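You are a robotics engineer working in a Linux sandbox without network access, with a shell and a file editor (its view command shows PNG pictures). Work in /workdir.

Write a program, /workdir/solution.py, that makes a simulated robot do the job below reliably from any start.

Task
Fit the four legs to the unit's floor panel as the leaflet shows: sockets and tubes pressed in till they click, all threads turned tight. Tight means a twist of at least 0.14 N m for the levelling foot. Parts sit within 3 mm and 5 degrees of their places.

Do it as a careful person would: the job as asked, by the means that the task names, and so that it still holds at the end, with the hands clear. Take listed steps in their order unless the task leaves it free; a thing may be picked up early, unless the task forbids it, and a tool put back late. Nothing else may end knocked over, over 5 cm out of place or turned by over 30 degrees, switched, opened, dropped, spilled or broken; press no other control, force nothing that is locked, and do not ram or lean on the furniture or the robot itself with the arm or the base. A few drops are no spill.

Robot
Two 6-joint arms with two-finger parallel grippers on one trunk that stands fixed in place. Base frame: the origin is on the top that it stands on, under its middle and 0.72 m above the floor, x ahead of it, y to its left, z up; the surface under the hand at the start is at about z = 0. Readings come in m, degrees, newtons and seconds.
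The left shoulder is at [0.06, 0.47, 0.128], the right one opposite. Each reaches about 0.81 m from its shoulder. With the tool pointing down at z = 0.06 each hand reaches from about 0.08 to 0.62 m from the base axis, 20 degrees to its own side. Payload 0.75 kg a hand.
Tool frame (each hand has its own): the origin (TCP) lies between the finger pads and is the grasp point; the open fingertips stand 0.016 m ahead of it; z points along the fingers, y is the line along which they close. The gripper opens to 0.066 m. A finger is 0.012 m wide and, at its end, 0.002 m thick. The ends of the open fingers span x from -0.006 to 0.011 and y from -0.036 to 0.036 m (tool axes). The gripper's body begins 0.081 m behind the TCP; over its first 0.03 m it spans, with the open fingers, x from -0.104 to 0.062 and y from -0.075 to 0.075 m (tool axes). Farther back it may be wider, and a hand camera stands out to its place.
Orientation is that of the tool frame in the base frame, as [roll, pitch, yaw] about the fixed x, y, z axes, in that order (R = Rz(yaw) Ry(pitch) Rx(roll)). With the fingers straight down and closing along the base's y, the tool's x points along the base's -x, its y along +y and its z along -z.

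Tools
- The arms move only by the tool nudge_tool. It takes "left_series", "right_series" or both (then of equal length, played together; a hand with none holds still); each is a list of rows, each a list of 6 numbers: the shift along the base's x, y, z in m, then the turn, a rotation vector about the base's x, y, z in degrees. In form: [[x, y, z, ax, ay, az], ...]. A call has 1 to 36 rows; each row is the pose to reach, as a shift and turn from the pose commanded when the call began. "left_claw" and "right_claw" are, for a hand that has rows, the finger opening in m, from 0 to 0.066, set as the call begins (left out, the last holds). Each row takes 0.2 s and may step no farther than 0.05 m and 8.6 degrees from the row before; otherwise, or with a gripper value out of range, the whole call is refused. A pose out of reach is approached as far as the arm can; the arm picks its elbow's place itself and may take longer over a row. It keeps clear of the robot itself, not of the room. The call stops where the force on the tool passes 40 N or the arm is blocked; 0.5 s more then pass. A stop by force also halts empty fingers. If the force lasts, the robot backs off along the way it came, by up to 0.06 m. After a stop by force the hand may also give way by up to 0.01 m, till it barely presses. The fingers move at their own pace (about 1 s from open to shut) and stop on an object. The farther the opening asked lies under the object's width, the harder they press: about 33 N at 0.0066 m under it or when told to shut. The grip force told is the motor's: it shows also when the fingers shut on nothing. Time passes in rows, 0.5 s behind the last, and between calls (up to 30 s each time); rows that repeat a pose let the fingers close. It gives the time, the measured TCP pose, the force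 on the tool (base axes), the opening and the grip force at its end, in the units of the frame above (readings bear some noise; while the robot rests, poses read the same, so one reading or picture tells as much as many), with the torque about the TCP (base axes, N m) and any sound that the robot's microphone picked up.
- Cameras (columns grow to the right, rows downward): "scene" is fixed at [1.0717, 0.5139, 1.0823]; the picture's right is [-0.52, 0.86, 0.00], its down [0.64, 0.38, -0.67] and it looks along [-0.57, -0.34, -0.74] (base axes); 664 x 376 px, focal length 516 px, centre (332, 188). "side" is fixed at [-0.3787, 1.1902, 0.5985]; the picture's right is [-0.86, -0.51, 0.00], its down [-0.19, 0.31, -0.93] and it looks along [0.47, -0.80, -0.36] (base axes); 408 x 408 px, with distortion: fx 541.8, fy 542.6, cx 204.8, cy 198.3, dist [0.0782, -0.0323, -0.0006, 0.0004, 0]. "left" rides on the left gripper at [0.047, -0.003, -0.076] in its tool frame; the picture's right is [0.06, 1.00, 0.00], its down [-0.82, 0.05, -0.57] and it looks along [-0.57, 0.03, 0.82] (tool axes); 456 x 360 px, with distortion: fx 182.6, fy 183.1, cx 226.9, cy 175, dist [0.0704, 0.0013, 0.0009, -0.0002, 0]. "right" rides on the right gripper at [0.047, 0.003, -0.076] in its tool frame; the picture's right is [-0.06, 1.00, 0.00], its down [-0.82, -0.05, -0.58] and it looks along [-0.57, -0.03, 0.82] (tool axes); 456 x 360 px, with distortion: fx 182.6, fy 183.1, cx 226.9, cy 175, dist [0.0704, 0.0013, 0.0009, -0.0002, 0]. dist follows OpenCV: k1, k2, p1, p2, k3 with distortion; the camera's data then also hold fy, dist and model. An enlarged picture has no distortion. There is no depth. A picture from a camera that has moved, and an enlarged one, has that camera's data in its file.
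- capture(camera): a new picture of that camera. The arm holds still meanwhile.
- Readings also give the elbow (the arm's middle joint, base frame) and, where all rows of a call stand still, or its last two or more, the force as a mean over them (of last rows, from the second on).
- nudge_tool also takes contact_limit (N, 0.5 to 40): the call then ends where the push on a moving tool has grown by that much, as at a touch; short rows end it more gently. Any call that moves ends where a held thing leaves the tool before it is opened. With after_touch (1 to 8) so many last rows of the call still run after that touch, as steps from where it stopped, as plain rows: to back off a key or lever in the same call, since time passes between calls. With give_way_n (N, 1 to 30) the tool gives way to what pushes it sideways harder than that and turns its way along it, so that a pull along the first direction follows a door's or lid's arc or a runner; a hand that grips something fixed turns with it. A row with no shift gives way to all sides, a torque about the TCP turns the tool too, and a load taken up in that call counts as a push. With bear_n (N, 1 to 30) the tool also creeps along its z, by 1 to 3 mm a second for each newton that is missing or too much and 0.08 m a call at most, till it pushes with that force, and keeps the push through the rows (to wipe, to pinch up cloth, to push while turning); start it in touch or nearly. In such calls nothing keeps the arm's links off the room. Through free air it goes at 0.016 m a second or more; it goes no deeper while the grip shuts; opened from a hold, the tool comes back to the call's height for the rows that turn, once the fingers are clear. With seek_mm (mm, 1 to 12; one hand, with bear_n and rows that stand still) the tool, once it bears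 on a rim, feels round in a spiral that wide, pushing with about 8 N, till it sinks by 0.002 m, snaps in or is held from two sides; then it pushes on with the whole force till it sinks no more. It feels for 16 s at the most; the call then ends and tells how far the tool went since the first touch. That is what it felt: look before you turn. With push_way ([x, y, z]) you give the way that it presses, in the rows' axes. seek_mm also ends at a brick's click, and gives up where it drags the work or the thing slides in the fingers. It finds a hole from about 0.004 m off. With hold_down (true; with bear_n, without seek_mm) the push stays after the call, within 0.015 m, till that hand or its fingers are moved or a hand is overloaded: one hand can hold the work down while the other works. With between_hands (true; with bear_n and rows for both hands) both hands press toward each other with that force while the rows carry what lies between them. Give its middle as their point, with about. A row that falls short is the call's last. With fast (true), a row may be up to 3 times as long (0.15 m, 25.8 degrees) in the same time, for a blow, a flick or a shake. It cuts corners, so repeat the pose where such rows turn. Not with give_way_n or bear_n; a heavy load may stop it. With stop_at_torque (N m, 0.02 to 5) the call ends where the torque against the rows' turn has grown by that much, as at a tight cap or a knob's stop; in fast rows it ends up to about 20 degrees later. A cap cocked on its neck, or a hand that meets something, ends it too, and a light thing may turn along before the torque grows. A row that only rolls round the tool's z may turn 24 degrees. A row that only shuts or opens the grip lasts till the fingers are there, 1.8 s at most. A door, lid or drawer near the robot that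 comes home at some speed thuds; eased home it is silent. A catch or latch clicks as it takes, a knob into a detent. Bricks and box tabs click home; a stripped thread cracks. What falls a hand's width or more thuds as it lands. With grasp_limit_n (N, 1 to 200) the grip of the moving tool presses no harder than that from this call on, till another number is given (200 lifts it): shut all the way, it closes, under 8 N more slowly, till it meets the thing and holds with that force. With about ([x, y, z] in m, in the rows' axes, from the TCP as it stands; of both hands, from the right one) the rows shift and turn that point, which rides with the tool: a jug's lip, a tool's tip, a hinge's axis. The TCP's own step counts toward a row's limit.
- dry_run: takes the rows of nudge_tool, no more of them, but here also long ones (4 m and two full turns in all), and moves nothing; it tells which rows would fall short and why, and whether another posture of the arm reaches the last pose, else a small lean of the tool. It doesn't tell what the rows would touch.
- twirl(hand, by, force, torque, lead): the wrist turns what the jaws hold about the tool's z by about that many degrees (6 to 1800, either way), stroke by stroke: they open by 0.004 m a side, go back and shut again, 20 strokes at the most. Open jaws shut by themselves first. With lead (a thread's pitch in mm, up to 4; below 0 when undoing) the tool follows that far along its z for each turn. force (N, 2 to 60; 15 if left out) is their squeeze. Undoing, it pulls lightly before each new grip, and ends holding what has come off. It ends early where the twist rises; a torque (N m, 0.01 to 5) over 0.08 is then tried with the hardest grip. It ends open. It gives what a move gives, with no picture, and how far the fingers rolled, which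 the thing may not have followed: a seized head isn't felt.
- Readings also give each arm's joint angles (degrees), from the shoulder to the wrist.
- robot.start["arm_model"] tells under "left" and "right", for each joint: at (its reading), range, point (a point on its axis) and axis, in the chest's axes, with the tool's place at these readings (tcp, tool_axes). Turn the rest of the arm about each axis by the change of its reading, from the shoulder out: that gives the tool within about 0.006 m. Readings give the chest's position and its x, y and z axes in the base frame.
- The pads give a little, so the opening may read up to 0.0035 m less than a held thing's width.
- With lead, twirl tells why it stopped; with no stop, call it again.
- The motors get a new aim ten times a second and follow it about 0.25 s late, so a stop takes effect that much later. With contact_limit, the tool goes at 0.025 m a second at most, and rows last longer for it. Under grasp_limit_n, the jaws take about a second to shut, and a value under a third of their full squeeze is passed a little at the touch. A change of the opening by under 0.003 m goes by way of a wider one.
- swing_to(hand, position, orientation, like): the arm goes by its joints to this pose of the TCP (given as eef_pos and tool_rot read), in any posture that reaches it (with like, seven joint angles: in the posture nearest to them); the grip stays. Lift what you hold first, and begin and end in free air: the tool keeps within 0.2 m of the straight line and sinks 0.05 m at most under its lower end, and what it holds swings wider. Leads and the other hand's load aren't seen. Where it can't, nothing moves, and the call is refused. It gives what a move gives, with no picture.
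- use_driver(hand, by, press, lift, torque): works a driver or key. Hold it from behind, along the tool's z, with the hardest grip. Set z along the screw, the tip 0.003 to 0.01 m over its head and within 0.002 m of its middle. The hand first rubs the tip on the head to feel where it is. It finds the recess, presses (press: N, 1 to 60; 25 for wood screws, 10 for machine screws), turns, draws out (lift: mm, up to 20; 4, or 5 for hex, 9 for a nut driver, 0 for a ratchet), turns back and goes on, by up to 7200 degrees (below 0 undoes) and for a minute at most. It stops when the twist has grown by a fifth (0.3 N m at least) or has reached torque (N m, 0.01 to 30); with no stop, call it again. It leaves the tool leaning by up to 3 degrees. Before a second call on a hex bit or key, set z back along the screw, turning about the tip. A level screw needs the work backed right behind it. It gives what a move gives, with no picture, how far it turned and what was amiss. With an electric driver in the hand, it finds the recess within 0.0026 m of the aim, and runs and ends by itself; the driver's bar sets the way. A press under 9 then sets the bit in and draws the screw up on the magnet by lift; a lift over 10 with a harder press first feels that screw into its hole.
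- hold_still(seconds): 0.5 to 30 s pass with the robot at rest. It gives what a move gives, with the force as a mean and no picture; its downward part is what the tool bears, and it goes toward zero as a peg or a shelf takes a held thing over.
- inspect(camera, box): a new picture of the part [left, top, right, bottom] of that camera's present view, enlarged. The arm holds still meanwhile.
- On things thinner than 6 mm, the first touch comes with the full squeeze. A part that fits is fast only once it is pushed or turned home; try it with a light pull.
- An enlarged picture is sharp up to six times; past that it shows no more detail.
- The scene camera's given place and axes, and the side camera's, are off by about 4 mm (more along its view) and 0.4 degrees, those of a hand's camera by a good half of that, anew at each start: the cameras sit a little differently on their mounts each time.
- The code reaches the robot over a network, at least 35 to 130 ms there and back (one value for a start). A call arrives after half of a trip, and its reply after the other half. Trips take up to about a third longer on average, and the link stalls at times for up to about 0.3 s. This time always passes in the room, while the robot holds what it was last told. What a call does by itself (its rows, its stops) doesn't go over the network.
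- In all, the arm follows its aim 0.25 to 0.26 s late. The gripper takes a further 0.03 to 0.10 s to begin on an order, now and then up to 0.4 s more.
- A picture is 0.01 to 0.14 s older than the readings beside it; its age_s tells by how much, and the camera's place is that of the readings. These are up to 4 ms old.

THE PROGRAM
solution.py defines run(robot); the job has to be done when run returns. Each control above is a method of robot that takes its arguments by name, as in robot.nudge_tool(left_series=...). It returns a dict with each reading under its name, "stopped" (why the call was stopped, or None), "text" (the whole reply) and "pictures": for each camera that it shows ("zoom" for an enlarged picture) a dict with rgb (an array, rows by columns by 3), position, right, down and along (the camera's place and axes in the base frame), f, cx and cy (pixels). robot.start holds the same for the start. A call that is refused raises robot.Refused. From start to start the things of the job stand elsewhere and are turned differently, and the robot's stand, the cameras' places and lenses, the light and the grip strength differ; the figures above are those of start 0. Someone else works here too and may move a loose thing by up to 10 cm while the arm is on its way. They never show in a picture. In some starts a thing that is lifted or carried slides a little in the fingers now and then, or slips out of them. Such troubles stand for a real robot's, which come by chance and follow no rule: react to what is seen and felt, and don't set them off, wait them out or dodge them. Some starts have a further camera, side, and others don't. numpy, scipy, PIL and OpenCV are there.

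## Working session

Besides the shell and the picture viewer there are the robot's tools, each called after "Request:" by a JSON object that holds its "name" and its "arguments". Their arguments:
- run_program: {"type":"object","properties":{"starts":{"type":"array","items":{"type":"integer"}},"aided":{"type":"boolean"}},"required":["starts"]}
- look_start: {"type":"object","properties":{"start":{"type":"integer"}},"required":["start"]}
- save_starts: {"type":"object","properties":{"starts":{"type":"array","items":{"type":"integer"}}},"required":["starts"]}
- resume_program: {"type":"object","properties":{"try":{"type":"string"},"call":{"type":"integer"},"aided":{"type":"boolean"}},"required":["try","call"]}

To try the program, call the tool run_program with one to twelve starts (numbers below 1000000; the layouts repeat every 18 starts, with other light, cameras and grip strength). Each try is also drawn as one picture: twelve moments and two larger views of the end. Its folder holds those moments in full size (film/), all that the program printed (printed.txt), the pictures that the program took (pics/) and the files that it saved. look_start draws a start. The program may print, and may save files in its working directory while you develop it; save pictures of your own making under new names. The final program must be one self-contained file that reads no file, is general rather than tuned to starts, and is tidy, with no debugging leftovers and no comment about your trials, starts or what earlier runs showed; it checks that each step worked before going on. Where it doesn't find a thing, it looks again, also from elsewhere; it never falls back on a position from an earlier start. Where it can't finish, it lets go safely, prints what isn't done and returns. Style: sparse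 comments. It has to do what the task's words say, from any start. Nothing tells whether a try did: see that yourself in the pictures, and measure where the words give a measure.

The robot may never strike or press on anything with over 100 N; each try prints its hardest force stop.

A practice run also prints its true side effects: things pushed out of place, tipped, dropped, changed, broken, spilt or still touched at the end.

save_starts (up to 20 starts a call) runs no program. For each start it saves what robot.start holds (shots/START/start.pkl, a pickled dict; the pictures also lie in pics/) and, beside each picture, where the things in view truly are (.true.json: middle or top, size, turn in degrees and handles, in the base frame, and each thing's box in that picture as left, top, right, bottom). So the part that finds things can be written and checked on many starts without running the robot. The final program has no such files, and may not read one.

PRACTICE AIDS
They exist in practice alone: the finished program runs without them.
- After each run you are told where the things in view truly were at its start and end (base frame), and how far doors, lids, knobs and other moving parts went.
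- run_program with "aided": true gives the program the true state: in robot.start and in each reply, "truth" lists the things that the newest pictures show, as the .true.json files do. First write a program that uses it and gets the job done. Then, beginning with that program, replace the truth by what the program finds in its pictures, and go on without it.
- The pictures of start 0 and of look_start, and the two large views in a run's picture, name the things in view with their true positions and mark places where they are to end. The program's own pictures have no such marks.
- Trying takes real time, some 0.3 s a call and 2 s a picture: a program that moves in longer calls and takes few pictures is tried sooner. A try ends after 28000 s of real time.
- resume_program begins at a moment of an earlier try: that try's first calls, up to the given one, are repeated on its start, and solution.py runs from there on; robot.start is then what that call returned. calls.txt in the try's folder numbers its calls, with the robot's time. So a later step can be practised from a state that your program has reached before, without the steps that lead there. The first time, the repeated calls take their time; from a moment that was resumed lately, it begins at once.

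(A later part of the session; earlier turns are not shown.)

```bash
cd /workdir && ls && wc -l src/*.py dev/*.py && cat src/a_geom.py src/b_parts.py src/c_vision.py
```

```text
dev
mont.py
pics
runs
shots
solution.py
src
start0
   82 src/a_geom.py
   37 src/b_parts.py
  196 src/c_vision.py
  218 src/d_arm.py
   57 src/e_world.py
   39 dev/dl.py
   48 dev/e1.py
   39 dev/e2.py
   66 dev/e3.py
   30 dev/kin0.py
   21 dev/lib.py
   27 dev/logwrap.py
   62 dev/pnp0.py
  922 total
import cv2
import numpy as np
from numpy.linalg import inv, norm

DEG = np.pi / 180
MM = 1e-3
UP = np.array([0.0, 0.0, 1.0])
DOWNWARD = np.diag([-1.0, 1.0, -1.0])


# Geometry

def turn(v):
    return cv2.Rodrigues(np.asarray(v, float))[0]


def rx(a):
    return turn([a, 0, 0])


def ry(a):
    return turn([0, a, 0])


def rz(a):
    return turn([0, 0, a])


def turn_vector(R):
    v = np.array([R[2, 1] - R[1, 2], R[0, 2] - R[2, 0], R[1, 0] - R[0, 1]]) / 2
    return v if np.trace(R) > 2.9999 else cv2.Rodrigues(np.ascontiguousarray(R))[0].ravel()


def turn_onto(a, b):
    v = np.cross(a, b)
    return turn(v / max(norm(v), 1e-12) * np.arctan2(norm(v), a @ b))


def wrap(a, period=2 * np.pi):
    return (a + period / 2) % period - period / 2


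def pose(p=(0, 0, 0), R=np.eye(3)):
    T = np.eye(4)
    T[:3, :3], T[:3, 3] = R, p
    return T


def raised(T, dz):
    return pose(UP * dz) @ T


def apply(T, points):
    return points @ T[:3, :3].T + T[:3, 3]


def moved(T, x):
    return pose(T[:3, 3] + x[:3], turn(x[3:]) @ T[:3, :3])


def between(A, B):
    """The shift and turn that take pose A to pose B."""
    return np.r_[B[:3, 3] - A[:3, 3], turn_vector(B[:3, :3] @ A[:3, :3].T)]


def spread(xy, z, tilt, yaw):
    """Covariance of a pose, from deviations in mm and degrees."""
    return np.diag([xy * MM, xy * MM, z * MM, tilt * DEG, tilt * DEG, yaw * DEG]) ** 2


def tilt_of(T):
    return np.arccos(np.clip(T[2, 2], -1, 1))


def yaw_of(T):
    return np.arctan2(T[1, 0], T[0, 0])


def flat_distance(A, B):
    return norm(A[:2, 3] - B[:2, 3])


# The parts, as convex pieces (mm); each one's origin is under its middle

SQUARE = np.array([[1, 1], [-1, 1], [-1, -1], [1, -1]])
WHITE, BLUE, BLACK = range(3)


def lathe(*profile, at=(0, 0), sides=48):
    a = np.arange(sides) * 2 * np.pi / sides
    return MM * np.vstack([np.c_[at[0] + r * np.cos(a), at[1] + r * np.sin(a), np.full(sides, z)] for r, z in profile])


def plate(half, low, high, bevel):
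    inner = half - bevel
    rings = [(inner, inner, low), (inner, inner, high)]
    rings += [(x, y, z) for x, y in ((half, inner), (inner, half)) for z in (low + bevel, high - bevel)]
    return MM * np.array([[sx * x, sy * y, z] for sx, sy in SQUARE for x, y, z in rings])


PIECES = {
    "socket": [lathe((21.3, 16), (21.3, 39.6), (20.9, 40)), plate(26, 10.5, 16, 0.9)]
    + [lathe((3, 0), (4.25, 1.3), (4.25, 11), at=16 * s, sides=16) for s in SQUARE],
    "tube": [lathe((14.8, 0), (16.1, 1.5), (16.1, 24)), lathe((19.3, 24), (19.3, 28)),
             lathe((17.2, 28), (17.2, 70)), lathe((14.4, 70), (14.4, 88), (12.7, 90))],
    "foot": [lathe((19.2, 0), (19.2, 24)), lathe((27.3, 24), (27.3, 34.5), (26, 36))],
}
COLOUR = {"socket": BLUE, "tube": BLACK, "foot": BLACK}
HEIGHT = {"socket": 0.040, "tube": 0.090, "foot": 0.036}
GRIP_HEIGHT = {"socket": 0.036, "tube": 0.050, "foot": 0.034}
GRIP_WIDTH = {"socket": 0.0426, "tube": 0.0344, "foot": 0.0546}

PANEL_HALF = np.array([0.182, 0.125])
PANEL_TOP = 0.018
CORNERS = SQUARE * [0.140, 0.080]
HOLES = SQUARE * 0.016
HOLE_RADIUS = 0.005


# Pictures

def camera_pose(picture):
    U, _, V = np.linalg.svd(np.c_[picture["right"], picture["down"], picture["along"]])
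    return pose(picture["position"], U @ V)


def sample(image, uv):
    flat = np.nan_to_num(uv.reshape(-1, 2) - 0.5, nan=-9.0).astype("f4")
    grid = np.resize(flat, (len(flat) // 1024 + 1, 1024, 2))
    values = cv2.remap(image, grid, None, cv2.INTER_LINEAR)
    return values.reshape(-1, *image.shape[2:])[:len(flat)].reshape(*uv.shape[:-1], *image.shape[2:])


class View:
    """A picture and the pose it was taken from. In each of its layers one colour of part stands out."""

    def __init__(self, picture, T):
        self.T = T
        self.focal = np.array([picture["f"], picture.get("fy", picture["f"])])
        self.centre = np.array([picture["cx"], picture["cy"]])
        self.dist = picture.get("dist", np.zeros(5))
        self.rgb = rgb = picture["rgb"].astype("f4")
        self.size = np.array(rgb.shape[1::-1])
        grey = rgb.mean(2)
        self.layers = np.dstack([grey, rgb[..., 2] - 1.25 * rgb[..., 0], -0.5 * (grey + rgb.max(2))])
        self.covered = np.zeros(grey.shape, "u1")

    def project(self, points):
        c = (points - self.T[:3, 3]) @ self.T[:3, :3]
        xy = c[..., :2] / np.where(c[..., 2:] > 0.004, c[..., 2:], np.nan)
        r2 = np.minimum((xy ** 2).sum(-1, keepdims=True), 4.0)
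        k1, k2, p1, p2, k3 = self.dist
        p = np.array([p2, p1])
        return self.centre + self.focal * (xy * (1 + r2 * (k1 + r2 * (k2 + r2 * k3)) + 2 * (xy @ p)[..., None]) + r2 * p)

    def slopes(self, points, origin):
        """How the points' pixels change as their body shifts, and turns about origin: n x 2 x 6."""
        uv = self.project(points)
        G = np.stack([self.project(points + 1e-5 * e) - uv for e in np.eye(3)], -1) / 1e-5
        return np.concatenate([G, np.cross((points - origin)[:, None], G)], -1)

    def shows(self, uv, border=3):
        return ((uv > border) & (uv < self.size - border)).all(-1) & (sample(self.covered, uv) == 0)

    def mask(self, pieces, grow=0):
        image = np.zeros_like(self.covered)
        for piece in pieces:
            uv = self.project(piece)
            if np.isfinite(uv).all():
                hull = cv2.convexHull(np.clip(16 * (uv - 0.5), -3e5, 3e5).astype("i4"))
                cv2.fillConvexPoly(image, hull, 255, shift=4)
        return cv2.dilate(image, np.ones((2 * grow + 1,) * 2, "u1"))


def pieces_at(kind, T):
    return [apply(T, piece) for piece in PIECES[kind]]


NO_EDGES = np.zeros((0, 6))


def part_edges(view, kind, T):
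    """Rows of (point, outward normal in the picture, layer) along a part's silhouette."""
    pieces = pieces_at(kind, T)
    pixels = [view.project(piece) for piece in pieces]
    everything = np.vstack(pixels)
    if not np.isfinite(everything).all():
        return NO_EDGES
    step = max(1.5, min(np.ptp(everything, axis=0).max(), 500) / 60)
    rows = []
    for piece, uv in zip(pieces, pixels):
        ring = cv2.convexHull(uv.astype("f4"), returnPoints=False).ravel()
        ring = np.r_[ring, ring[0]]
        sides = np.diff(uv[ring], axis=0)
        lengths = norm(sides, axis=1) + 1e-9
        ends = np.cumsum(lengths)
        along = np.arange(step / 2, ends[-1], step)
        i = np.searchsorted(ends, along)
        back = ((ends[i] - along) / lengths[i])[:, None]
        points = piece[ring[i]] * back + piece[ring[i + 1]] * (1 - back)
        rows.append(np.c_[points, sides[i, ::-1] * [1, -1] / lengths[i, None], np.full(len(i), COLOUR[kind])])
    rows = np.vstack(rows)
    return rows[sample(view.mask(pieces), view.project(rows[:, :3]) + 2 * rows[:, 3:5]) < 64]


def panel_edges(view, T, open_corners=range(4)):
    """Rows as in part_edges for the holes and for the borders of the top that have no white face under them."""
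    eye = apply(inv(T), view.T[:3, 3])
    points, outward = [], []
    for axis in (0, 1):
        along = np.arange(0.004 - PANEL_HALF[1 - axis], PANEL_HALF[1 - axis] - 0.003, 0.004)[:, None]
        for way in np.eye(2)[axis] * [[1], [-1]]:
            if axis == 0 or eye[:2] @ way < PANEL_HALF[axis]:
                points.append(way * PANEL_HALF + along * np.eye(2)[1 - axis])
                outward.append(way + 0 * along)
    circle = lathe((1 / MM, 0), sides=12)[:, :2]
    for corner in open_corners:
        for hole in HOLES:
            points.append(CORNERS[corner] + hole + HOLE_RADIUS * circle)
            outward.append(-circle)
    points, outward = np.vstack(points), np.vstack(outward)
    points = apply(T, np.c_[points, np.full(len(points), PANEL_TOP)])
    tangent = np.c_[-outward[:, 1], outward[:, 0], 0 * outward[:, 0]] @ T[:3, :3].T
    side = view.project(points + 1e-4 * tangent) - view.project(points)
    rows = np.c_[points, side[:, ::-1] * [-1, 1] / norm(side, axis=1)[:, None], np.full(len(points), WHITE)]
    return rows[np.isfinite(rows).all(1)]


def visible(view, edges):
    return edges[view.shows(view.project(edges[:, :3]))]


def directions(view, layer, blur):
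    """Which way a layer falls at each pixel, as vectors that are near unit length at clear edges."""
    smooth = cv2.GaussianBlur(view.layers[..., layer], (0, 0), blur)
    fall = np.dstack([cv2.Sobel(smooth, -1, 1, 0), cv2.Sobel(smooth, -1, 0, 1)]) * (-2.5 * blur / 8)
    faint = 4 + 0.12 * cv2.GaussianBlur(view.layers[..., WHITE], (0, 0), blur)
    return (fall / np.hypot(norm(fall, axis=2), faint)[..., None] * (view.covered == 0)[..., None]).astype("f4")


def search(view, edges, T, cov, draws=1200):
    """Coarse alignment: the shift and turn, drawn from cov, that best lays the edges on the picture's."""
    rng = np.random.default_rng(0)
    uv = view.project(edges[:, :3])
    edges = edges[((uv > -30) & (uv < view.size + 30)).all(1)]
    edges = edges[rng.permutation(len(edges))[:250]]
    if len(edges) < 10:
        return np.zeros(6)
    root = np.linalg.cholesky(cov)
    uv, A = view.project(edges[:, :3]), view.slopes(edges[:, :3], T[:3, 3]) @ root
    stiffness, modes = np.linalg.eigh(np.einsum("nij,nik->jk", A, A) / len(A))
    reach = np.sqrt(stiffness[-1])
    if reach < 1.0:
        return np.zeros(6)
    X = np.vstack([np.zeros(6), 1.3 * rng.normal(size=(draws, 6))])
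    for blur in np.clip(reach / 5, 1.2, 6) * np.array([1, 1, 0.8, 0.6, 0.45, 0.35]):
        shifted = uv + np.einsum("nij,kj->kni", A, X)
        score = -0.004 * len(edges) * (X ** 2).sum(1)
        for layer in np.unique(edges[:, 5]).astype(int):
            own = edges[:, 5] == layer
            match = (sample(directions(view, layer, max(blur, 1.0)), shifted[:, own]) * edges[own, 3:5]).sum(-1)
            score += (np.maximum(match, 0) ** 3).sum(1)
        best = X[np.argsort(-score)[:12]]
        steps = rng.normal(size=(300, 6)) * np.minimum(0.5, blur / np.sqrt(np.abs(stiffness) + 1e-9)) @ modes.T
        X = np.vstack([best, np.repeat(best, 25, 0) + steps * rng.uniform(0.3, 1.2, (300, 1))])
    return root @ best[0]


def edge_offsets(view, edges, span):
    """How far out from each edge point the picture's edge lies, and a weight for how clear it is."""
    s = np.arange(-span - 1, span + 1.1, 0.5)
    line = view.project(edges[:, :3])[:, None] + s[:, None] * edges[:, None, 3:5]
    across = edges[:, None, [4, 3]] * [1, -1]
    values = sum(sample(view.layers, line + k * across) for k in (-0.8, 0, 0.8)) / 3
    n = np.arange(len(edges))
    profile = values[n, :, edges[:, 5].astype(int)]
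    fall = (profile[:, :-4] + profile[:, 1:-3] - profile[:, 3:-1] - profile[:, 4:]) / 2
    fall *= view.shows(line[:, 2:-2], 2.5)
    s = s[2:-2]
    peak = (fall * np.exp(-0.5 * (s / span) ** 2)).argmax(1)
    k = np.clip(peak, 1, len(s) - 2)
    a, b, c = fall[n, k - 1], fall[n, k], fall[n, k + 1]
    offset = s[k] + 0.5 * np.clip(0.5 * (a - c) / np.minimum(a - 2 * b + c, -1e-6), -1, 1)
    clear = b / (3 + 0.05 * values[n, k + 2, WHITE])
    return offset, np.clip((clear - 1) / 2, 0, 1) * (peak == k)


class Fit:
    """The pose near T (covariance cov) at which edges_at(pose) lie on the picture's edges."""

    def __init__(self, view, edges_at, T, cov):
        self.shift, self.cov, self.found, self.support = search(view, edges_at(T), T, cov), cov, 0, 0.0
        prior = inv(cov)
        scale = max(1.0, view.focal[0] / norm(view.T[:3, 3] - T[:3, 3]) / 2500)
        for span in (5, 3, 2, 2):
            self.T = moved(T, self.shift)
            edges = visible(view, edges_at(self.T))
            self.shown = len(edges)
            if self.shown < 10:
                self.found, self.support = 0, 0.0
                return
            offset, clear = edge_offsets(view, edges, round(span * scale))
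            A = np.einsum("ni,nij->nj", edges[:, 3:5], view.slopes(edges[:, :3], self.T[:3, 3]))
            trust = min(1.0, 60 / (clear.sum() + 1)) / (0.35 * scale) ** 2
            step = np.zeros(6)
            for width in np.geomspace(span * 0.6, 0.5, 6) * scale:
                weight = trust * clear / (1 + ((offset - A @ step) / width) ** 2) ** 1.5
                self.cov = inv(A.T @ (A * weight[:, None]) + prior)
                step = self.cov @ (A.T @ (weight * offset) - prior @ self.shift)
            self.shift = between(T, moved(self.T, step))
        self.T = moved(T, self.shift)
        self.edges, self.matched = edges, (clear > 0.1) & (np.abs(offset - A @ step) < scale)
        self.found, self.support = int(self.matched.sum()), float(self.matched.mean())
```

```bash
cd /workdir && cat src/d_arm.py src/e_world.py dev/e3.py dev/logwrap.py dev/dl.py dev/lib.py
```

```text
# What is known of the arms' and cameras' errors and of the panel's place

ELBOW_OFFSET, UPPER_ARM, FOREARM, WRIST_TO_TCP = 0.05955, 0.3, 0.3, 0.2
WRIST_REACH = 0.597
HANDS = ("left", "right")


class Belief:
    """A Kalman filter over named groups of unknowns."""

    def __init__(self):
        self.x, self.P, self.slots, self.prior = np.zeros(0), np.zeros((0, 0)), {}, {}

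    def add(self, name, deviations):
        n, self.prior[name] = len(self.x), np.diag(np.square(deviations))
        self.slots[name] = slot = slice(n, n + len(deviations))
        self.x, self.P = np.pad(self.x, (0, len(deviations))), np.pad(self.P, (0, len(deviations)))
        self.P[slot, slot] = self.prior[name]

    def __getitem__(self, name):
        return self.x[self.slots[name]]

    def fade(self, name, keep):
        slot = self.slots[name]
        self.x[slot] *= keep
        self.P[slot] *= keep
        self.P[:, slot] *= keep
        self.P[slot, slot] += (1 - keep ** 2) * self.prior[name]

    def loosen(self, name, deviations):
        slot = self.slots[name]
        self.P[slot, slot] += np.diag(np.square(deviations))

    def slopes(self, function):
        """How the pose that function gives depends on the unknowns."""
        T, H = function(), np.zeros((6, len(self.x)))
        for i in range(len(self.x)):
            self.x[i] += 1e-4
            H[:, i] = between(T, function()) / 1e-4
            self.x[i] -= 1e-4
        return H

    def update(self, H, before, fit):
        gain = self.P @ H.T @ inv(before)
        self.x += gain @ fit.shift
        self.P -= gain @ (before - fit.cov) @ gain.T
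        self.P = (self.P + self.P.T) / 2


# Arms

class Blocked(Exception):
    """A move that should have been free was stopped or fell short."""


class Arm:
    """One arm. Poses are true ones; its joints' errors, sag and friction are allowed for here."""

    def __init__(self, robot, hand, belief):
        self.robot, self.hand, self.belief = robot, hand, belief
        start = robot.start
        self.shoulder = np.add(start["chest position"], start["arm_model"][hand]["point"][1])
        self.read(start)
        self.mount = inv(self.forward(self.q)) @ camera_pose(start["pictures"][hand])
        self.command = None
        self.lag = np.zeros(6)
        self.band = np.array([0.31, 0.56, 0.55, 0.21, 0.17, 0.36]) * DEG
        belief.add((hand, "joints"), np.array([1, 1, 1, 2, 2, 3]) * DEG)
        belief.add((hand, "flex"), [0.02, 0.02, 0.02, 0.003, 0.003, 0.003])
        belief.add((hand, "base"), np.sqrt(spread(2.5, 2, 0.15, 0.1).diagonal()))
        belief.add((hand, "local"), np.sqrt(spread(0.6, 0.6, 0.12, 0.12).diagonal()))
        belief.add((hand, "camera"), np.sqrt(spread(2.5, 2.5, 0.3, 0.3).diagonal()))

    def forward(self, q):
        base = rz(q[0])
        elbow = base @ ry(q[1] + q[2])
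        R = elbow @ rz(q[3]) @ ry(q[4]) @ rz(q[5])
        wrist = self.shoulder + base @ ry(q[1]) @ [ELBOW_OFFSET, 0, UPPER_ARM] + FOREARM * elbow[:, 2]
        return pose(wrist + WRIST_TO_TCP * R[:, 2], R)

    def wrist(self, T):
        return T[:3, 3] - WRIST_TO_TCP * T[:3, 2] - self.shoulder

    def inverse(self, T):
        w = self.wrist(T)
        upper, slant = np.hypot(ELBOW_OFFSET, UPPER_ARM), np.arctan2(ELBOW_OFFSET, UPPER_ARM)
        bend = np.arccos(np.clip((w @ w - upper ** 2 - FOREARM ** 2) / (2 * upper * FOREARM), -1, 1))
        lift = np.arctan2(norm(w[:2]), w[2]) - np.arctan2(FOREARM * np.sin(bend), upper + FOREARM * np.cos(bend))
        swing = np.arctan2(w[1], w[0])
        R = (rz(swing) @ ry(lift + bend)).T @ T[:3, :3]
        return np.array([swing, lift - slant, bend + slant, np.arctan2(R[1, 2], R[0, 2]),
                         np.arccos(np.clip(R[2, 2], -1, 1)), np.arctan2(R[2, 1], -R[2, 0])])

    @staticmethod
    def levers(q):
        return ELBOW_OFFSET * np.cos(q[1]) + UPPER_ARM * np.sin(q[1]), FOREARM * np.sin(q[1] + q[2])

    def true_pose(self, q):
        joints, flex, base, local = (self.belief[self.hand, name] for name in ("joints", "flex", "base", "local"))
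        upper, fore = self.levers(q)
        give = [flex[3] * q[0], flex[0] * upper + flex[1] * fore, flex[2] * fore, 0, flex[4] * (q[4] - 1.5), flex[5] * q[5]]
        return moved(moved(pose(), base) @ self.forward(q + joints + give), local)

    def joints_for(self, T):
        q = self.inverse(T)
        for _ in range(4):
            q = self.inverse(moved(self.forward(q), between(self.true_pose(q), T)))
        return q

    @property
    def T(self):
        return self.true_pose(self.q)

    def camera(self):
        return self.T @ moved(self.mount, self.belief[self.hand, "camera"])

    def sag(self, q):
        upper, fore = self.levers(q)
        return np.array([0, 3.3 * upper + 2.25 * fore, 1.52 * fore, 0, 0.1, 0]) * DEG

    def note(self, T):
        q = self.inverse(T)
        if hasattr(self, "mount"):
            way = between(self.forward(self.q), T)
            self.belief.fade((self.hand, "local"), np.exp(-norm(way[:3]) / 0.2 - norm(way[3:])))
        self.q = q

    def read(self, reply):
        roll, pitch, yaw = np.radians(reply[self.hand + "_tool_rot"])
        self.note(pose(reply[self.hand + "_eef_pos"], rz(yaw) @ ry(pitch) @ rx(roll)))
        self.gap = reply[self.hand + "_finger_gap"]
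        self.force = np.array(reply[self.hand + "_wrist_force"])
        self.torque = np.array(reply[self.hand + "_ft_torque"])
        self.reply = reply

    def within_reach(self, T):
        """T, leaning toward the shoulder as far as the arm's length asks."""
        out = T[:3, 3] - self.shoulder
        axis = np.cross(out, UP) / norm(out[:2])
        for _ in range(90):
            if norm(self.wrist(T)) <= WRIST_REACH:
                break
            T = moved(T, np.r_[0, 0, 0, 0.5 * DEG * axis])
        return T

    def polar(self, T):
        out = T[:3, 3] - self.shoulder
        swing = np.arctan2(out[1], out[0])
        R = rz(-swing) @ T[:3, :3]
        lean = turn_onto(-UP, R[:, 2])
        return np.r_[swing, norm(out[:2]), T[2, 3], yaw_of(lean.T @ R @ DOWNWARD), turn_vector(lean)[:2]]

    def from_polar(self, swing, radius, z, roll=0.0, lean_x=0.0, lean_y=0.0):
        position = self.shoulder * [1, 1, 0] + rz(swing) @ [radius, 0, z]
        return pose(position, rz(swing) @ turn([lean_x, lean_y, 0]) @ rz(roll) @ DOWNWARD)

    def path(self, targets, speed):
        """Poses 0.2 s apart through the targets, round the shoulder, easing in and out."""
        knots = np.array([self.polar(T) for T in [self.T, *targets]])
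        d = np.diff(knots, axis=0)
        length = np.sqrt((d[:, 0] * np.maximum(knots[1:, 1], knots[:-1, 1])) ** 2 + d[:, 1] ** 2 + d[:, 2] ** 2)
        angle = np.abs(d[:, 0] + d[:, 3]) + norm(d[:, 4:], axis=1)
        at = np.r_[0, np.cumsum(np.maximum(length / (0.2 * speed), angle / (7 * DEG)) + 1e-6)]
        rows = int(np.ceil(at[-1] + 1.6))
        pace = np.minimum(1, np.minimum(0.5 + 0.5 * np.arange(rows), 0.25 + 0.4 * np.arange(rows)[::-1]))
        times = np.cumsum(pace) / pace.sum() * at[-1]
        return [self.within_reach(self.from_polar(*(np.interp(t, at, k) for k in knots.T))) for t in times]

    def anchor(self):
        """Command the pose where the arm is, so that the command is known again."""
        T = self.forward(self.q - self.sag(self.q) + self.lag)
        angles = np.arctan2(T[2, 1], T[2, 2]), -np.arcsin(T[2, 0]), yaw_of(T)
        self.read(self.robot.swing_to(hand=self.hand, position=T[:3, 3].tolist(), orientation=np.degrees(angles).tolist(),
                                      like=self.reply[self.hand + "_joint angles"]))
        self.command = T

    def send(self, commands, claw=None, **options):
        """Play commanded poses; says whether all of them were played."""
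        steps, last = [], self.command
        for T in commands:
            way = between(last, T)
            n = int(max(norm(way[:3]) / 0.048, norm(way[3:]) / (8.4 * DEG))) + 1
            steps += [moved(last, way * (i + 1) / n) for i in range(n)]
            last = T
        if claw is not None:
            options[self.hand + "_claw"] = claw
        while steps:
            rows = np.array([between(self.command, T) for T in steps[:36]]) / [1, 1, 1, DEG, DEG, DEG]
            rows = rows[np.cumsum(norm(rows[:, 3:], axis=1) > 160) == 0]
            self.read(self.robot.nudge_tool(**{self.hand + "_series": rows.tolist()}, **options))
            self.command, steps = steps[len(rows) - 1], steps[len(rows):]
            if self.reply["stopped"] or "out of reach" in self.reply["text"]:
                return False
        return True

    def commands_for(self, poses):
        Q = np.array([self.q] + [self.joints_for(T) for T in poses])
        commands = []
        for i in range(1, len(Q)):
            lead = np.clip((Q[i] - Q[max(0, i - 3)]) / (0.08 * DEG), -1, 1)
            commands.append(Q[i] - self.sag(Q[i]) + self.lag + self.band * lead)
        return commands, Q[-1], lead

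    def move(self, *targets, speed=0.2, claw=None):
        if self.command is None:
            self.anchor()
        commands, goal, lead = self.commands_for(self.path(targets, speed))
        if not self.send([self.forward(q) for q in commands], claw):
            self.command = None
            raise Blocked(self.reply["stopped"] or "out of reach")
        short = np.clip(goal - self.q, -0.4 * DEG, 0.4 * DEG) * (np.abs(lead) == 1)
        self.lag += 0.25 * short
        self.band += 0.1 * short * lead

    def grip(self, claw):
        self.send([self.command], claw)


# The work place

class World:
    def __init__(self, robot):
        self.robot, self.belief = robot, Belief()
        self.arms = {hand: Arm(robot, hand, self.belief) for hand in HANDS}
        self.lenses = robot.start["pictures"]
        self.fixed = [name for name in self.lenses if name not in HANDS]
        for name in self.fixed:
            self.belief.add(name, np.sqrt(spread(6, 6, 0.5, 0.5).diagonal()))
        self.belief.add("panel", [0.012, 0.012, 2 * DEG])

    @property
    def panel(self):
        x, y, yaw = self.belief["panel"]
        return pose([x, y, 0], rz(yaw))

    def camera(self, name):
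        return self.arms[name].camera() if name in HANDS else moved(camera_pose(self.lenses[name]), self.belief[name])

    def view_of(self, name, picture):
        if name in HANDS:
            arm = self.arms[name]
            arm.note(camera_pose(picture) @ inv(arm.mount))
        view = View(picture, self.camera(name))
        view.name = name
        return view

    def look(self, name, points=None):
        """A new picture, enlarged to the given points."""
        if points is not None:
            lens = View(self.lenses[name], self.camera(name))
            uv = lens.project(points)
            low, high = np.clip(uv.min(0), 0, lens.size), np.clip(uv.max(0), 0, lens.size)
            part = max(((high - low) / lens.size).max(), 1 / 6)
            if np.isfinite(uv).all() and part < 0.8:
                half = part * lens.size / 2
                middle = np.clip((low + high) / 2, half, lens.size - half)
                box = np.r_[middle - half, middle + half].round().astype(int).tolist()
                return self.view_of(name, self.robot.inspect(camera=name, box=box)["pictures"]["zoom"])
        return self.view_of(name, self.robot.capture(camera=name)["pictures"][name])

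    def sight_panel(self, view):
        """Correct the belief by where the view shows the panel."""
        H = self.belief.slopes(lambda: view.T @ inv(self.camera(view.name)) @ self.panel)
        cov = H @ self.belief.P @ H.T
        lever = np.eye(6)
        lever[:3, 3:] = np.cross(np.eye(3), self.panel[:3, 3] - view.T[:3, 3]).T
        cov += lever @ (spread(0.3, 0.3, 0.06, 0.06) if view.name in HANDS else spread(0.2, 0.2, 0.01, 0.01)) @ lever.T
        fit = Fit(view, lambda T: panel_edges(view, T), self.panel, cov)
        fit.surprise = np.sqrt(fit.shift @ inv(cov) @ fit.shift)
        if fit.found > 60:
            self.belief.update(H, cov, fit)
            view.T = self.panel @ inv(fit.T) @ view.T
        return fit


np.set_printoptions(precision=2,suppress=True,linewidth=170)
U=np.array([1e3]*3+[180/np.pi]*3)
def extra(r): return [l for l in r['text'].split('\n') if not l.startswith(('time','left_','right_','chest')) and 'joints allow' not in l]
def main(robot):
    TR=robot.start['truth']; pan=TR[0]
    W=World(robot); W.belief['panel'][:]=[*pan['centre'][:2],pan['yaw']*DEG]
    P0=W.panel
    for c,p in robot.start['pictures'].items(): W.sight_panel(W.view_of(c,p))
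    a=W.arms['left']; b=W.arms['right']
    b.move(b.from_polar(0,.25,.25))
    down=lambda p,yaw:pose(p,rz(yaw*DEG)@DOWNWARD)
    for p,yaw in(([.17,.05,.17],-10),([.35,.18,.18],-110),([.25,.12,.12],-60)):
        a.move(down(p,yaw)); f=W.sight_panel(W.look('left')); print('cal',f.found,f.surprise)
    a.move(down([.315,.10,.05],-90))
    for g in(.066,.05,.034,0.004,.066):
        a.grip(g); a.grip(g); W.look('left'); print(robot.n,a.gap)
    box=lambda T,r:T[:3,3]+r*np.array([[x,y,z] for x in(-1,1) for y in(-1,1) for z in(-1,1)])
    W.look('side',box(raised(a.T,.07),.1))
    a.move(down([.315,.10,.05],0)); W.look('side',box(raised(a.T,.07),.1))
    a.move(raised(a.T,.13))
    Z={'socket':.0075,'tube':.0235,'foot':.095}
    for kind,t in zip(('socket','tube','foot'),TR[1:4]):
        Tp=W.panel@inv(P0)@pose([*t['centre'][:2],0],rz(t['yaw']*DEG))
        sw=a.polar(Tp)[0]/DEG
        yaw=sw+wrap(t['yaw']-sw,90) if kind=='socket' else sw
        a.move(raised(a.T,0),down(Tp[:3,3]+[0,0,.18],yaw),down(Tp[:3,3]+[0,0,HEIGHT[kind]+.03],yaw),claw=.066)
        W.look('left')
        v=W.look('left',box(raised(Tp,HEIGHT[kind]/2),.04))
        f=Fit(v,lambda T:part_edges(v,kind,T),Tp,spread(4,2,.2,3)); print(robot.n,kind,'table fit',f.shift*U,f.found,f.support)
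        Tp=f.T
        G=down(Tp[:3,3]+[0,0,GRIP_HEIGHT[kind]],yaw)
        a.move(raised(G,.02),G,speed=.08); print('at grasp',between(G,a.T)*U)
        W.look('left')
        a.grip(0); print('closed',a.gap,a.reply['left_finger_force'],between(G,a.T)*U,extra(a.reply),a.reply['time'])
        held=inv(a.T)@Tp
        corner=min(range(4),key=lambda i:norm(apply(W.panel,np.r_[CORNERS[i],0])-a.shoulder))
        goal=lambda:W.panel@pose([*CORNERS[corner],Z[kind]])
        k=min(range(4),key=lambda k:abs(a.polar(goal()@pose(R=rz(k*np.pi/2))@inv(held))[3]))
        goal=lambda:W.panel@pose([*CORNERS[corner],Z[kind]],rz(k*np.pi/2))
        depth={'socket':.0105,'tube':.024,'foot':.02}[kind]
        H=raised(goal()@inv(held),depth+.03)
        a.move(raised(a.T,.19-a.T[2,3]),raised(H,.19-H[2,3]),H)
        for h in(.012,.004):
            v=W.look('left'); 
            f=W.sight_panel(v); print(robot.n,'panel',f.found,f.surprise,f.shift*U)
            v=W.look('left',box(raised(a.T@held,.018),.026))
            v.covered[int(v.project(a.T[:3,3])[1]):]=255*(kind=='tube')
            f=Fit(v,lambda T:part_edges(v,kind,T),a.T@held,spread(1.5,1.5,1.5,2)); print(robot.n,kind,'held fit',f.shift*U,f.found,f.support,np.sqrt(f.cov.diagonal())*U)
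            held=inv(a.T)@f.T; print('   held',held[:3,3]*1e3,held[:3,2]*57.3)
            H=raised(goal()@inv(held),depth+h); a.move(H,speed=.05); print('   err',between(H,a.T)*U)
        for d in np.arange(.003,depth+.022 if kind!='foot' else .016,.003):
            H=raised(goal()@inv(held),depth-d)
            q=a.joints_for(H); qp=a.joints_for(raised(H,.005))
            ok=a.send([a.forward(q-a.sag(q)+a.lag+a.band*np.clip((q-qp)/(.08*DEG),-1,1))])
            print(robot.n,'push %.0f'%(d*1e3),between(goal(),a.T@held)*U,a.force,a.torque,a.gap,a.reply['stopped'],extra(a.reply))
            if not ok or 'click' in a.reply['text']: break
        W.look('left')
        if kind=='foot':
            r=robot.twirl(hand='left',by=1800,torque=0.2,lead=3); a.read(r); print(robot.n,r['time'],extra(r),between(goal(),a.T@held)*U)
        a.grip(.066); a.send([raised(a.command,.03*i) for i in(1,2,3)]); a.anchor()
        r=robot.capture(camera='left'); print([t for t in r['truth'] if norm(np.array(t['centre'][:2])-goal()[:2,3])<.05 or 'panel' in t['name']])
        W.look('side',box(raised(goal(),.02),.04))
def run(robot):
    robot=Logged(robot)
    try: main(robot)
    finally: robot.save()

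import pickle as _pk, time as _tm
class Logged:
    def __init__(s, robot):
        s._r=robot; s.start=robot.start; s.Refused=robot.Refused; s.log=[]; s.n=0
        s.log.append(('start',{},s._strip(robot.start)))
    def _strip(s,r):
        d={k:v for k,v in r.items() if k!='pictures'}
        d['pictures']={c:{a:b for a,b in p.items() if a!='rgb'} for c,p in r.get('pictures',{}).items()}
        return d
    def __getattr__(s,name):
        f=getattr(s._r,name)
        def g(**kw):
            t=_tm.time()
            s.n+=1
            try:
                r=f(**kw)
            except s.Refused as e:
                s.log.append((name,kw,{'refused':str(e),'pictures':{}}))
                raise
            d=s._strip(r); d['wall']=_tm.time()-t
            for p in r.get('pictures',{}).values(): p['n']=s.n
            s.log.append((name,kw,d))
            return r
        return g
    def save(s):
        _pk.dump(s.log,open('log.pkl','wb'))
import pickle, glob, json, os, numpy as np, cv2, sys
from PIL import Image
from scipy.spatial.transform import Rotation as Rot
sys.path.insert(0,'/workdir')
from mont import mont
np.set_printoptions(precision=3,suppress=True,linewidth=170)
class Lazy(dict):
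    def __missing__(s,k):
        if k=='rgb': return np.array(Image.open(s['file']).convert('RGB'))
        raise KeyError(k)
def rundir(n):
    return sorted(glob.glob('/workdir/runs/%03d_*'%n))[0] if isinstance(n,int) else n
def load(n):
    d=rundir(n)
    L=pickle.load(open(d+'/log.pkl','rb'))
    fs=sorted([f for f in glob.glob(d+'/pics/*.png') if not os.path.basename(f).startswith('000_')],key=lambda f:int(os.path.basename(f).split('_')[0]))
    need=sum(len(r['pictures']) for _,_,r in L[1:])
    if need!=len(fs): print('warning: pictures',need,len(fs))
    fs=fs[max(0,len(fs)-need):]
    i=0
    for j,(name,kw,r) in enumerate(L):
        for c in r['pictures']:
            p=r['pictures'][c]=Lazy(r['pictures'][c])
            if j==0: p['file']=d+'/pics/000_%s.png'%c
            elif i<len(fs): p['file']=fs[i]; i+=1
    return L
def proj(p,X):
    d=np.asarray(X)-p['position']
    z=d@p['along']; x=(d@p['right'])/z; y=(d@p['down'])/z
    if 'dist' in p:
        k1,k2,p1,p2,k3=p['dist']; r2=x*x+y*y; s=1+k1*r2+k2*r2*r2
        x,y=x*s+2*p1*x*y+p2*(r2+2*x*x),y*s+p1*(r2+2*y*y)+2*p2*x*y
    return np.stack([p['cx']+p['f']*x,p['cy']+p.get('fy',p['f'])*y],-1)
def truth(i):
    T={}
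    for f in sorted(glob.glob(f'/workdir/shots/{i}/pics/*.true.json')):
        for t in json.load(open(f))['things']: T[(t['name'],tuple(t['centre']))]=t
    return list(T.values())
def shot(i): return pickle.load(open(f'/workdir/shots/{i}/start.pkl','rb'))
import glob
from dl import *
exec(''.join(open(f).read() for f in sorted(glob.glob('/workdir/src/*.py'))))
class Fake:
    Refused=RuntimeError
    def __init__(s,start): s.start=start
def draw(view,fit=None,k=2,edges=None,gamma=.75):
    im=cv2.resize((255*(view.rgb/255)**gamma).astype('u1'),None,fx=k,fy=k,interpolation=cv2.INTER_CUBIC)
    cs,_=cv2.findContours(cv2.resize(view.covered,None,fx=k,fy=k),cv2.RETR_LIST,cv2.CHAIN_APPROX_NONE); cv2.drawContours(im,cs,-1,(255,0,255),1)
    def dots(uv,m):
        for a,o in zip(uv,m):
            if np.isfinite(a).all() and abs(a).max()<3000: cv2.circle(im,tuple(int(v) for v in a*k),1,(0,255,0) if o else (255,0,0),-1)
    if fit is not None and hasattr(fit,'uv'): dots(fit.uv,fit.matched)
    if edges is not None: dots(view.project(edges[:,:3]),np.ones(len(edges)))
    return im
_init=Fit.__init__
def _fi(s,view,*a,**k):
    _init(s,view,*a,**k)
    if hasattr(s,'edges'): s.uv=view.project(s.edges[:,:3])
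Fit.__init__=_fi
U=np.array([1e3]*3+[180/np.pi]*3)
```

```bash
cd /workdir && cat runs/005_start17/printed.txt | cut -c1-400 | head -200; ls runs/005_start17/pics | grep png | tr '\n' ' '
```

```text
cal 245 1.0939162215703042
cal 391 1.151892048241264
cal 332 1.011806487347531
13 0.0659
16 0.05
19 0.034
22 0.0041
25 0.0653
32 socket table fit [-0.78 -1.47  0.3   0.08  0.03  0.18] 178 0.7946428571428571
at grasp [ 0.85 -0.47  0.9   0.13 -0.12  0.18]
closed 0.0418 27.8 [ 0.05 -0.57 -0.01  0.09 -0.03  0.28] [] 40.4
37 panel 287 1.1027006133161665 [ 0.56  0.04 -0.61 -0.05 -0.04  0.04]
38 socket held fit [ 0.47 -1.23  0.32 -1.95 -1.02  0.57] 166 0.8258706467661692 [0.08 0.1  0.07 0.34 0.15 0.11]
   held [-0.73  0.58 35.67] [  1.94  -0.97 -57.26]
   err [ 0.45 -1.69  0.93 -0.55 -0.16 -0.11]
40 panel 235 1.2858420889947937 [-0.35  0.27 -0.28  0.11 -0.02 -0.06]
41 socket held fit [ 0.08 -0.02  0.09 -0.26 -0.06  0.04] 167 0.8267326732673267 [0.07 0.09 0.07 0.34 0.15 0.1 ]
   held [-0.74  0.66 35.57] [  2.2   -1.03 -57.25]
   err [-0.7   0.36 -0.41 -0.16  0.   -0.15]
43 push 3 [-0.8  -0.7   9.37 -0.07  0.11  0.14] [-1.8  0.5  6.5] [0.19 0.03 0.11] 0.0418 None []
44 push 6 [-0.72 -0.53  7.76 -0.27  0.12  0.12] [-0.8  0.2  9.9] [0.26 0.02 0.11] 0.0418 None []
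45 push 9 [-0.67 -0.81  6.96 -0.38  0.02  0.21] [-1.4  1.6 12.5] [0.3  0.16 0.04] 0.0418 None []
46 push 12 [-0.54 -1.85  5.96 -0.58 -0.08  0.1 ] [-2.2  1.4 15.3] [0.28 0.13 0.  ] 0.0418 None []
47 push 15 [-0.61 -2.95  4.15 -0.88 -0.16 -0.01] [-2.2  1.1 16.4] [ 0.3   0.11 -0.06] 0.0418 None []
48 push 18 [-0.67 -4.13  2.86 -0.99 -0.26  0.08] [-2.5  1.7 18.3] [ 0.23  0.09 -0.01] 0.0421 None []
49 push 21 [-0.95 -4.23  0.95 -0.99 -0.16  0.07] [-2.8  1.8 21.4] [0.32 0.13 0.  ] 0.0418 None []
50 push 24 [-1.   -4.3   0.55 -1.09 -0.25 -0.03] [-3.7  4.3 25.1] [0.26 0.13 0.01] 0.0418 None []
51 push 27 [-0.85 -3.32 -1.85 -1.1  -0.35 -0.05] [-4.7  7.2 27.2] [0.26 0.03 0.08] 0.0421 None ['heard: snap']
52 push 30 [-0.85 -3.12 -2.05 -1.1  -0.35 -0.05] [-6.   8.6 30.6] [ 0.3  -0.09  0.09] 0.0418 None []
[{'name': 'unit floor panel', 'centre': [0.315, -0.01, 0.009], 'size': [0.364, 0.25, 0.018], 'yaw': -90.0, 'tilt': 0, 'foot_top_z': [0.0, 0.018]}, {'name': 'leg socket', 'centre': [0.235, 0.13, 0.028], 'size': [0.052, 0.052, 0.04], 'yaw': 180.0, 'tilt': 0, 'foot_top_z': [0.008, 0.048]}]
61 tube table fit [-1.24  0.09  0.92  0.02 -0.03  0.24] 159 0.8688524590163934
at grasp [-0.12  0.14  0.24  0.02 -0.15 -0.12]
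closed 0.0335 27.9 [-0.83 -0.16 -1.08 -0.13  0.08 -0.02] [] 68.6
66 panel 274 1.469086470866251 [ 1.13  0.17  0.1  -0.02 -0.09 -0.03]
67 tube held fit [ 0.22  0.47  3.49  0.53 -1.56  0.46] 20 0.3448275862068966 [0.12 0.17 0.49 0.38 0.18 1.55]
   held [-0.5   0.86 45.42] [  0.37  -1.79 -57.27]
   err [-0.05 -0.65 -1.09  0.27 -0.    0.02]
69 panel 249 0.24809508641739225 [ 0.1   0.08  0.04  0.01 -0.   -0.  ]
70 tube held fit [-2.69  1.75 -0.92 -0.31 -0.91  0.02] 25 0.38461538461538464 [0.09 0.12 0.55 0.2  0.15 1.66]
   held [ 2.31 -0.65 46.43] [  1.07  -2.45 -57.24]
   err [ 0.84 -0.64  0.38 -0.04 -0.01  0.05]
72 push 3 [ 1.15 -2.02 28.15 -0.58 -0.28  0.03] [-0.5 -0.3 15.8] [0.23 0.04 0.  ] 0.0335 None []
73 push 6 [ 0.94 -2.31 27.94 -0.8  -0.29  0.13] [-1.6  2.1 19.2] [0.28 0.07 0.03] 0.0335 None []
74 push 9 [ 0.78 -2.81 27.62 -1.16 -0.47  0.11] [-2.7  2.  24.3] [0.3  0.05 0.  ] 0.0335 None []
75 push 12 [ 0.74 -3.26 26.72 -1.34 -0.56  0.11] [-2.5  3.9 24.1] [0.33 0.07 0.  ] 0.0335 None []
76 push 15 [ 1.24 -4.38 26.11 -1.61 -0.7   0.1 ] [-4.   5.4 25.4] [0.34 0.11 0.  ] 0.0335 None []
77 push 18 [ 1.09 -5.04 24.01 -1.79 -0.79  0.08] [-4.5  5.3 25.8] [0.36 0.01 0.03] 0.0335 None []
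78 push 21 [ 1.09 -4.74 23.31 -1.79 -0.79  0.08] [-3.8  6.3 31.2] [0.46 0.08 0.08] 0.0332 None []
79 push 24 [ 1.12 -5.12 23.21 -1.88 -0.84  0.07] [-4.4  6.9 37.6] [0.61 0.05 0.07] 0.0332 None []
80 push 27 [ 0.68 -5.73 23.3  -2.01 -0.79  0.07] [-0.6  2.4  2.6] [-0.19 -0.06 -0.07] 0.0332 stopped in row 1 (left hand): the force on the tool passed its limit at 45 N (the readings are from after the stop); the commanded pose is now the measured one ['stops so far: 1, the hardest at 45 N', 'stopped in row 1 (left hand): the force on the tool passed its limit at 45 N (the readings are from after
[{'name': 'unit floor panel', 'centre': [0.315, -0.01, 0.009], 'size': [0.364, 0.25, 0.018], 'yaw': -90.0, 'tilt': 0, 'foot_top_z': [0.0, 0.018]}, {'name': 'leg socket', 'centre': [0.235, 0.13, 0.028], 'size': [0.052, 0.052, 0.04], 'yaw': 180.0, 'tilt': 0, 'foot_top_z': [0.008, 0.048]}, {'name': 'leg tube', 'centre': [0.224, 0.15, 0.078], 'size': [0.039, 0.039, 0.09], 'yaw': -168.0, 'tilt': 40, 'f
89 foot table fit [-0.11 -0.49  0.31  0.13  0.05 -0.66] 163 0.8763440860215054
at grasp [-0.   -0.07  0.45  0.22  0.02  0.1 ]
closed 0.0535 28.4 [ 0.08 -0.18 -0.55  0.04 -0.07  0.09] ['stops so far: 1, the hardest at 45 N'] 94.2
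94 panel 248 0.7466848968288812 [ 0.48  0.18  0.26  0.01 -0.08 -0.03]
95 foot held fit [ 0.02 -0.12 -0.24  0.43  0.47  0.41] 143 0.7944444444444444 [0.14 0.14 0.1  0.27 0.28 0.84]
   held [ 0.1  -0.11 33.69] [ -0.78   0.07 -57.29]
   err [ 0.16 -0.01 -0.33 -0.21  0.19  0.24]
97 panel 254 0.4496090010238462 [ 0.05  0.04  0.22  0.02 -0.    0.  ]
98 foot held fit [-0.05  0.03 -0.05  0.03  0.07  0.57] 142 0.7888888888888889 [0.14 0.14 0.1  0.27 0.28 0.83]
   held [ 0.16 -0.12 33.74] [ -0.85   0.1  -57.29]
   err [ 1.24 -0.42  0.06  0.18 -0.08 -0.02]
100 push 3 [ 0.51 -0.74 16.26 -0.18 -0.01  0.03] [ 0.8 -2.3  2.6] [ 0.06  0.01 -0.02] 0.0535 None ['stops so far: 1, the hardest at 45 N']
101 push 6 [ 0.85 -0.91 14.77 -0.11 -0.08  0.03] [-0.1 -0.4  3. ] [ 0.05  0.13 -0.06] 0.0535 None ['stops so far: 1, the hardest at 45 N']
102 push 9 [ 0.64 -0.82 11.68 -0.12 -0.07  0.01] [ 0.3 -0.7  3.5] [0.06 0.09 0.01] 0.0535 None ['stops so far: 1, the hardest at 45 N']
103 push 12 [ 0.53 -0.43  8.08 -0.12 -0.07 -0.  ] [-0.7 -0.6  3.1] [ 0.06  0.07 -0.01] 0.0535 None ['stops so far: 1, the hardest at 45 N']
104 push 15 [ 0.32 -0.33  5.99 -0.12 -0.07 -0.01] [ 0.1 -1.7  3.9] [0.07 0.08 0.  ] 0.0535 None ['stops so far: 1, the hardest at 45 N']
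106 147.4 ['stops so far: 1, the hardest at 45 N', 'fingers rolled: 170.0', 'strokes: 2', 'stopped: the grip shut on nothing'] [-0.71 -1.76 -6.33 -0.89  0.71  9.51]
[{'name': 'unit floor panel', 'centre': [0.315, -0.01, 0.009], 'size': [0.364, 0.25, 0.018], 'yaw': -90.0, 'tilt': 0, 'foot_top_z': [0.0, 0.018]}, {'name': 'leg socket', 'centre': [0.235, 0.13, 0.028], 'size': [0.052, 0.052, 0.04], 'yaw': 180.0, 'tilt': 0, 'foot_top_z': [0.008, 0.048]}]
000_left.png 000_right.png 000_scene.png 000_side.png 006_left.png 009_left.png 011_left.png 016_left.png 019_left.png 022_left.png 026_left.png 029_left.png 030_zoom.png 033_zoom.png 037_left.png 038_zoom.png 041_left.png 045_left.png 046_zoom.png 048_left.png 049_zoom.png 063_left.png 068_left.png 069_zoom.png 071_left.png 072_zoom.png 075_left.png 079_left.png 080_zoom.png 082_left.png 083_zoom.png 096_left.png 100_left.png 101_zoom.png 104_left.png 105_zoom.png 107_left.png 111_left.png 112_zoom.png 114_left.png 115_zoom.png 123_left.png 129_left.png 130_zoom.png 
```

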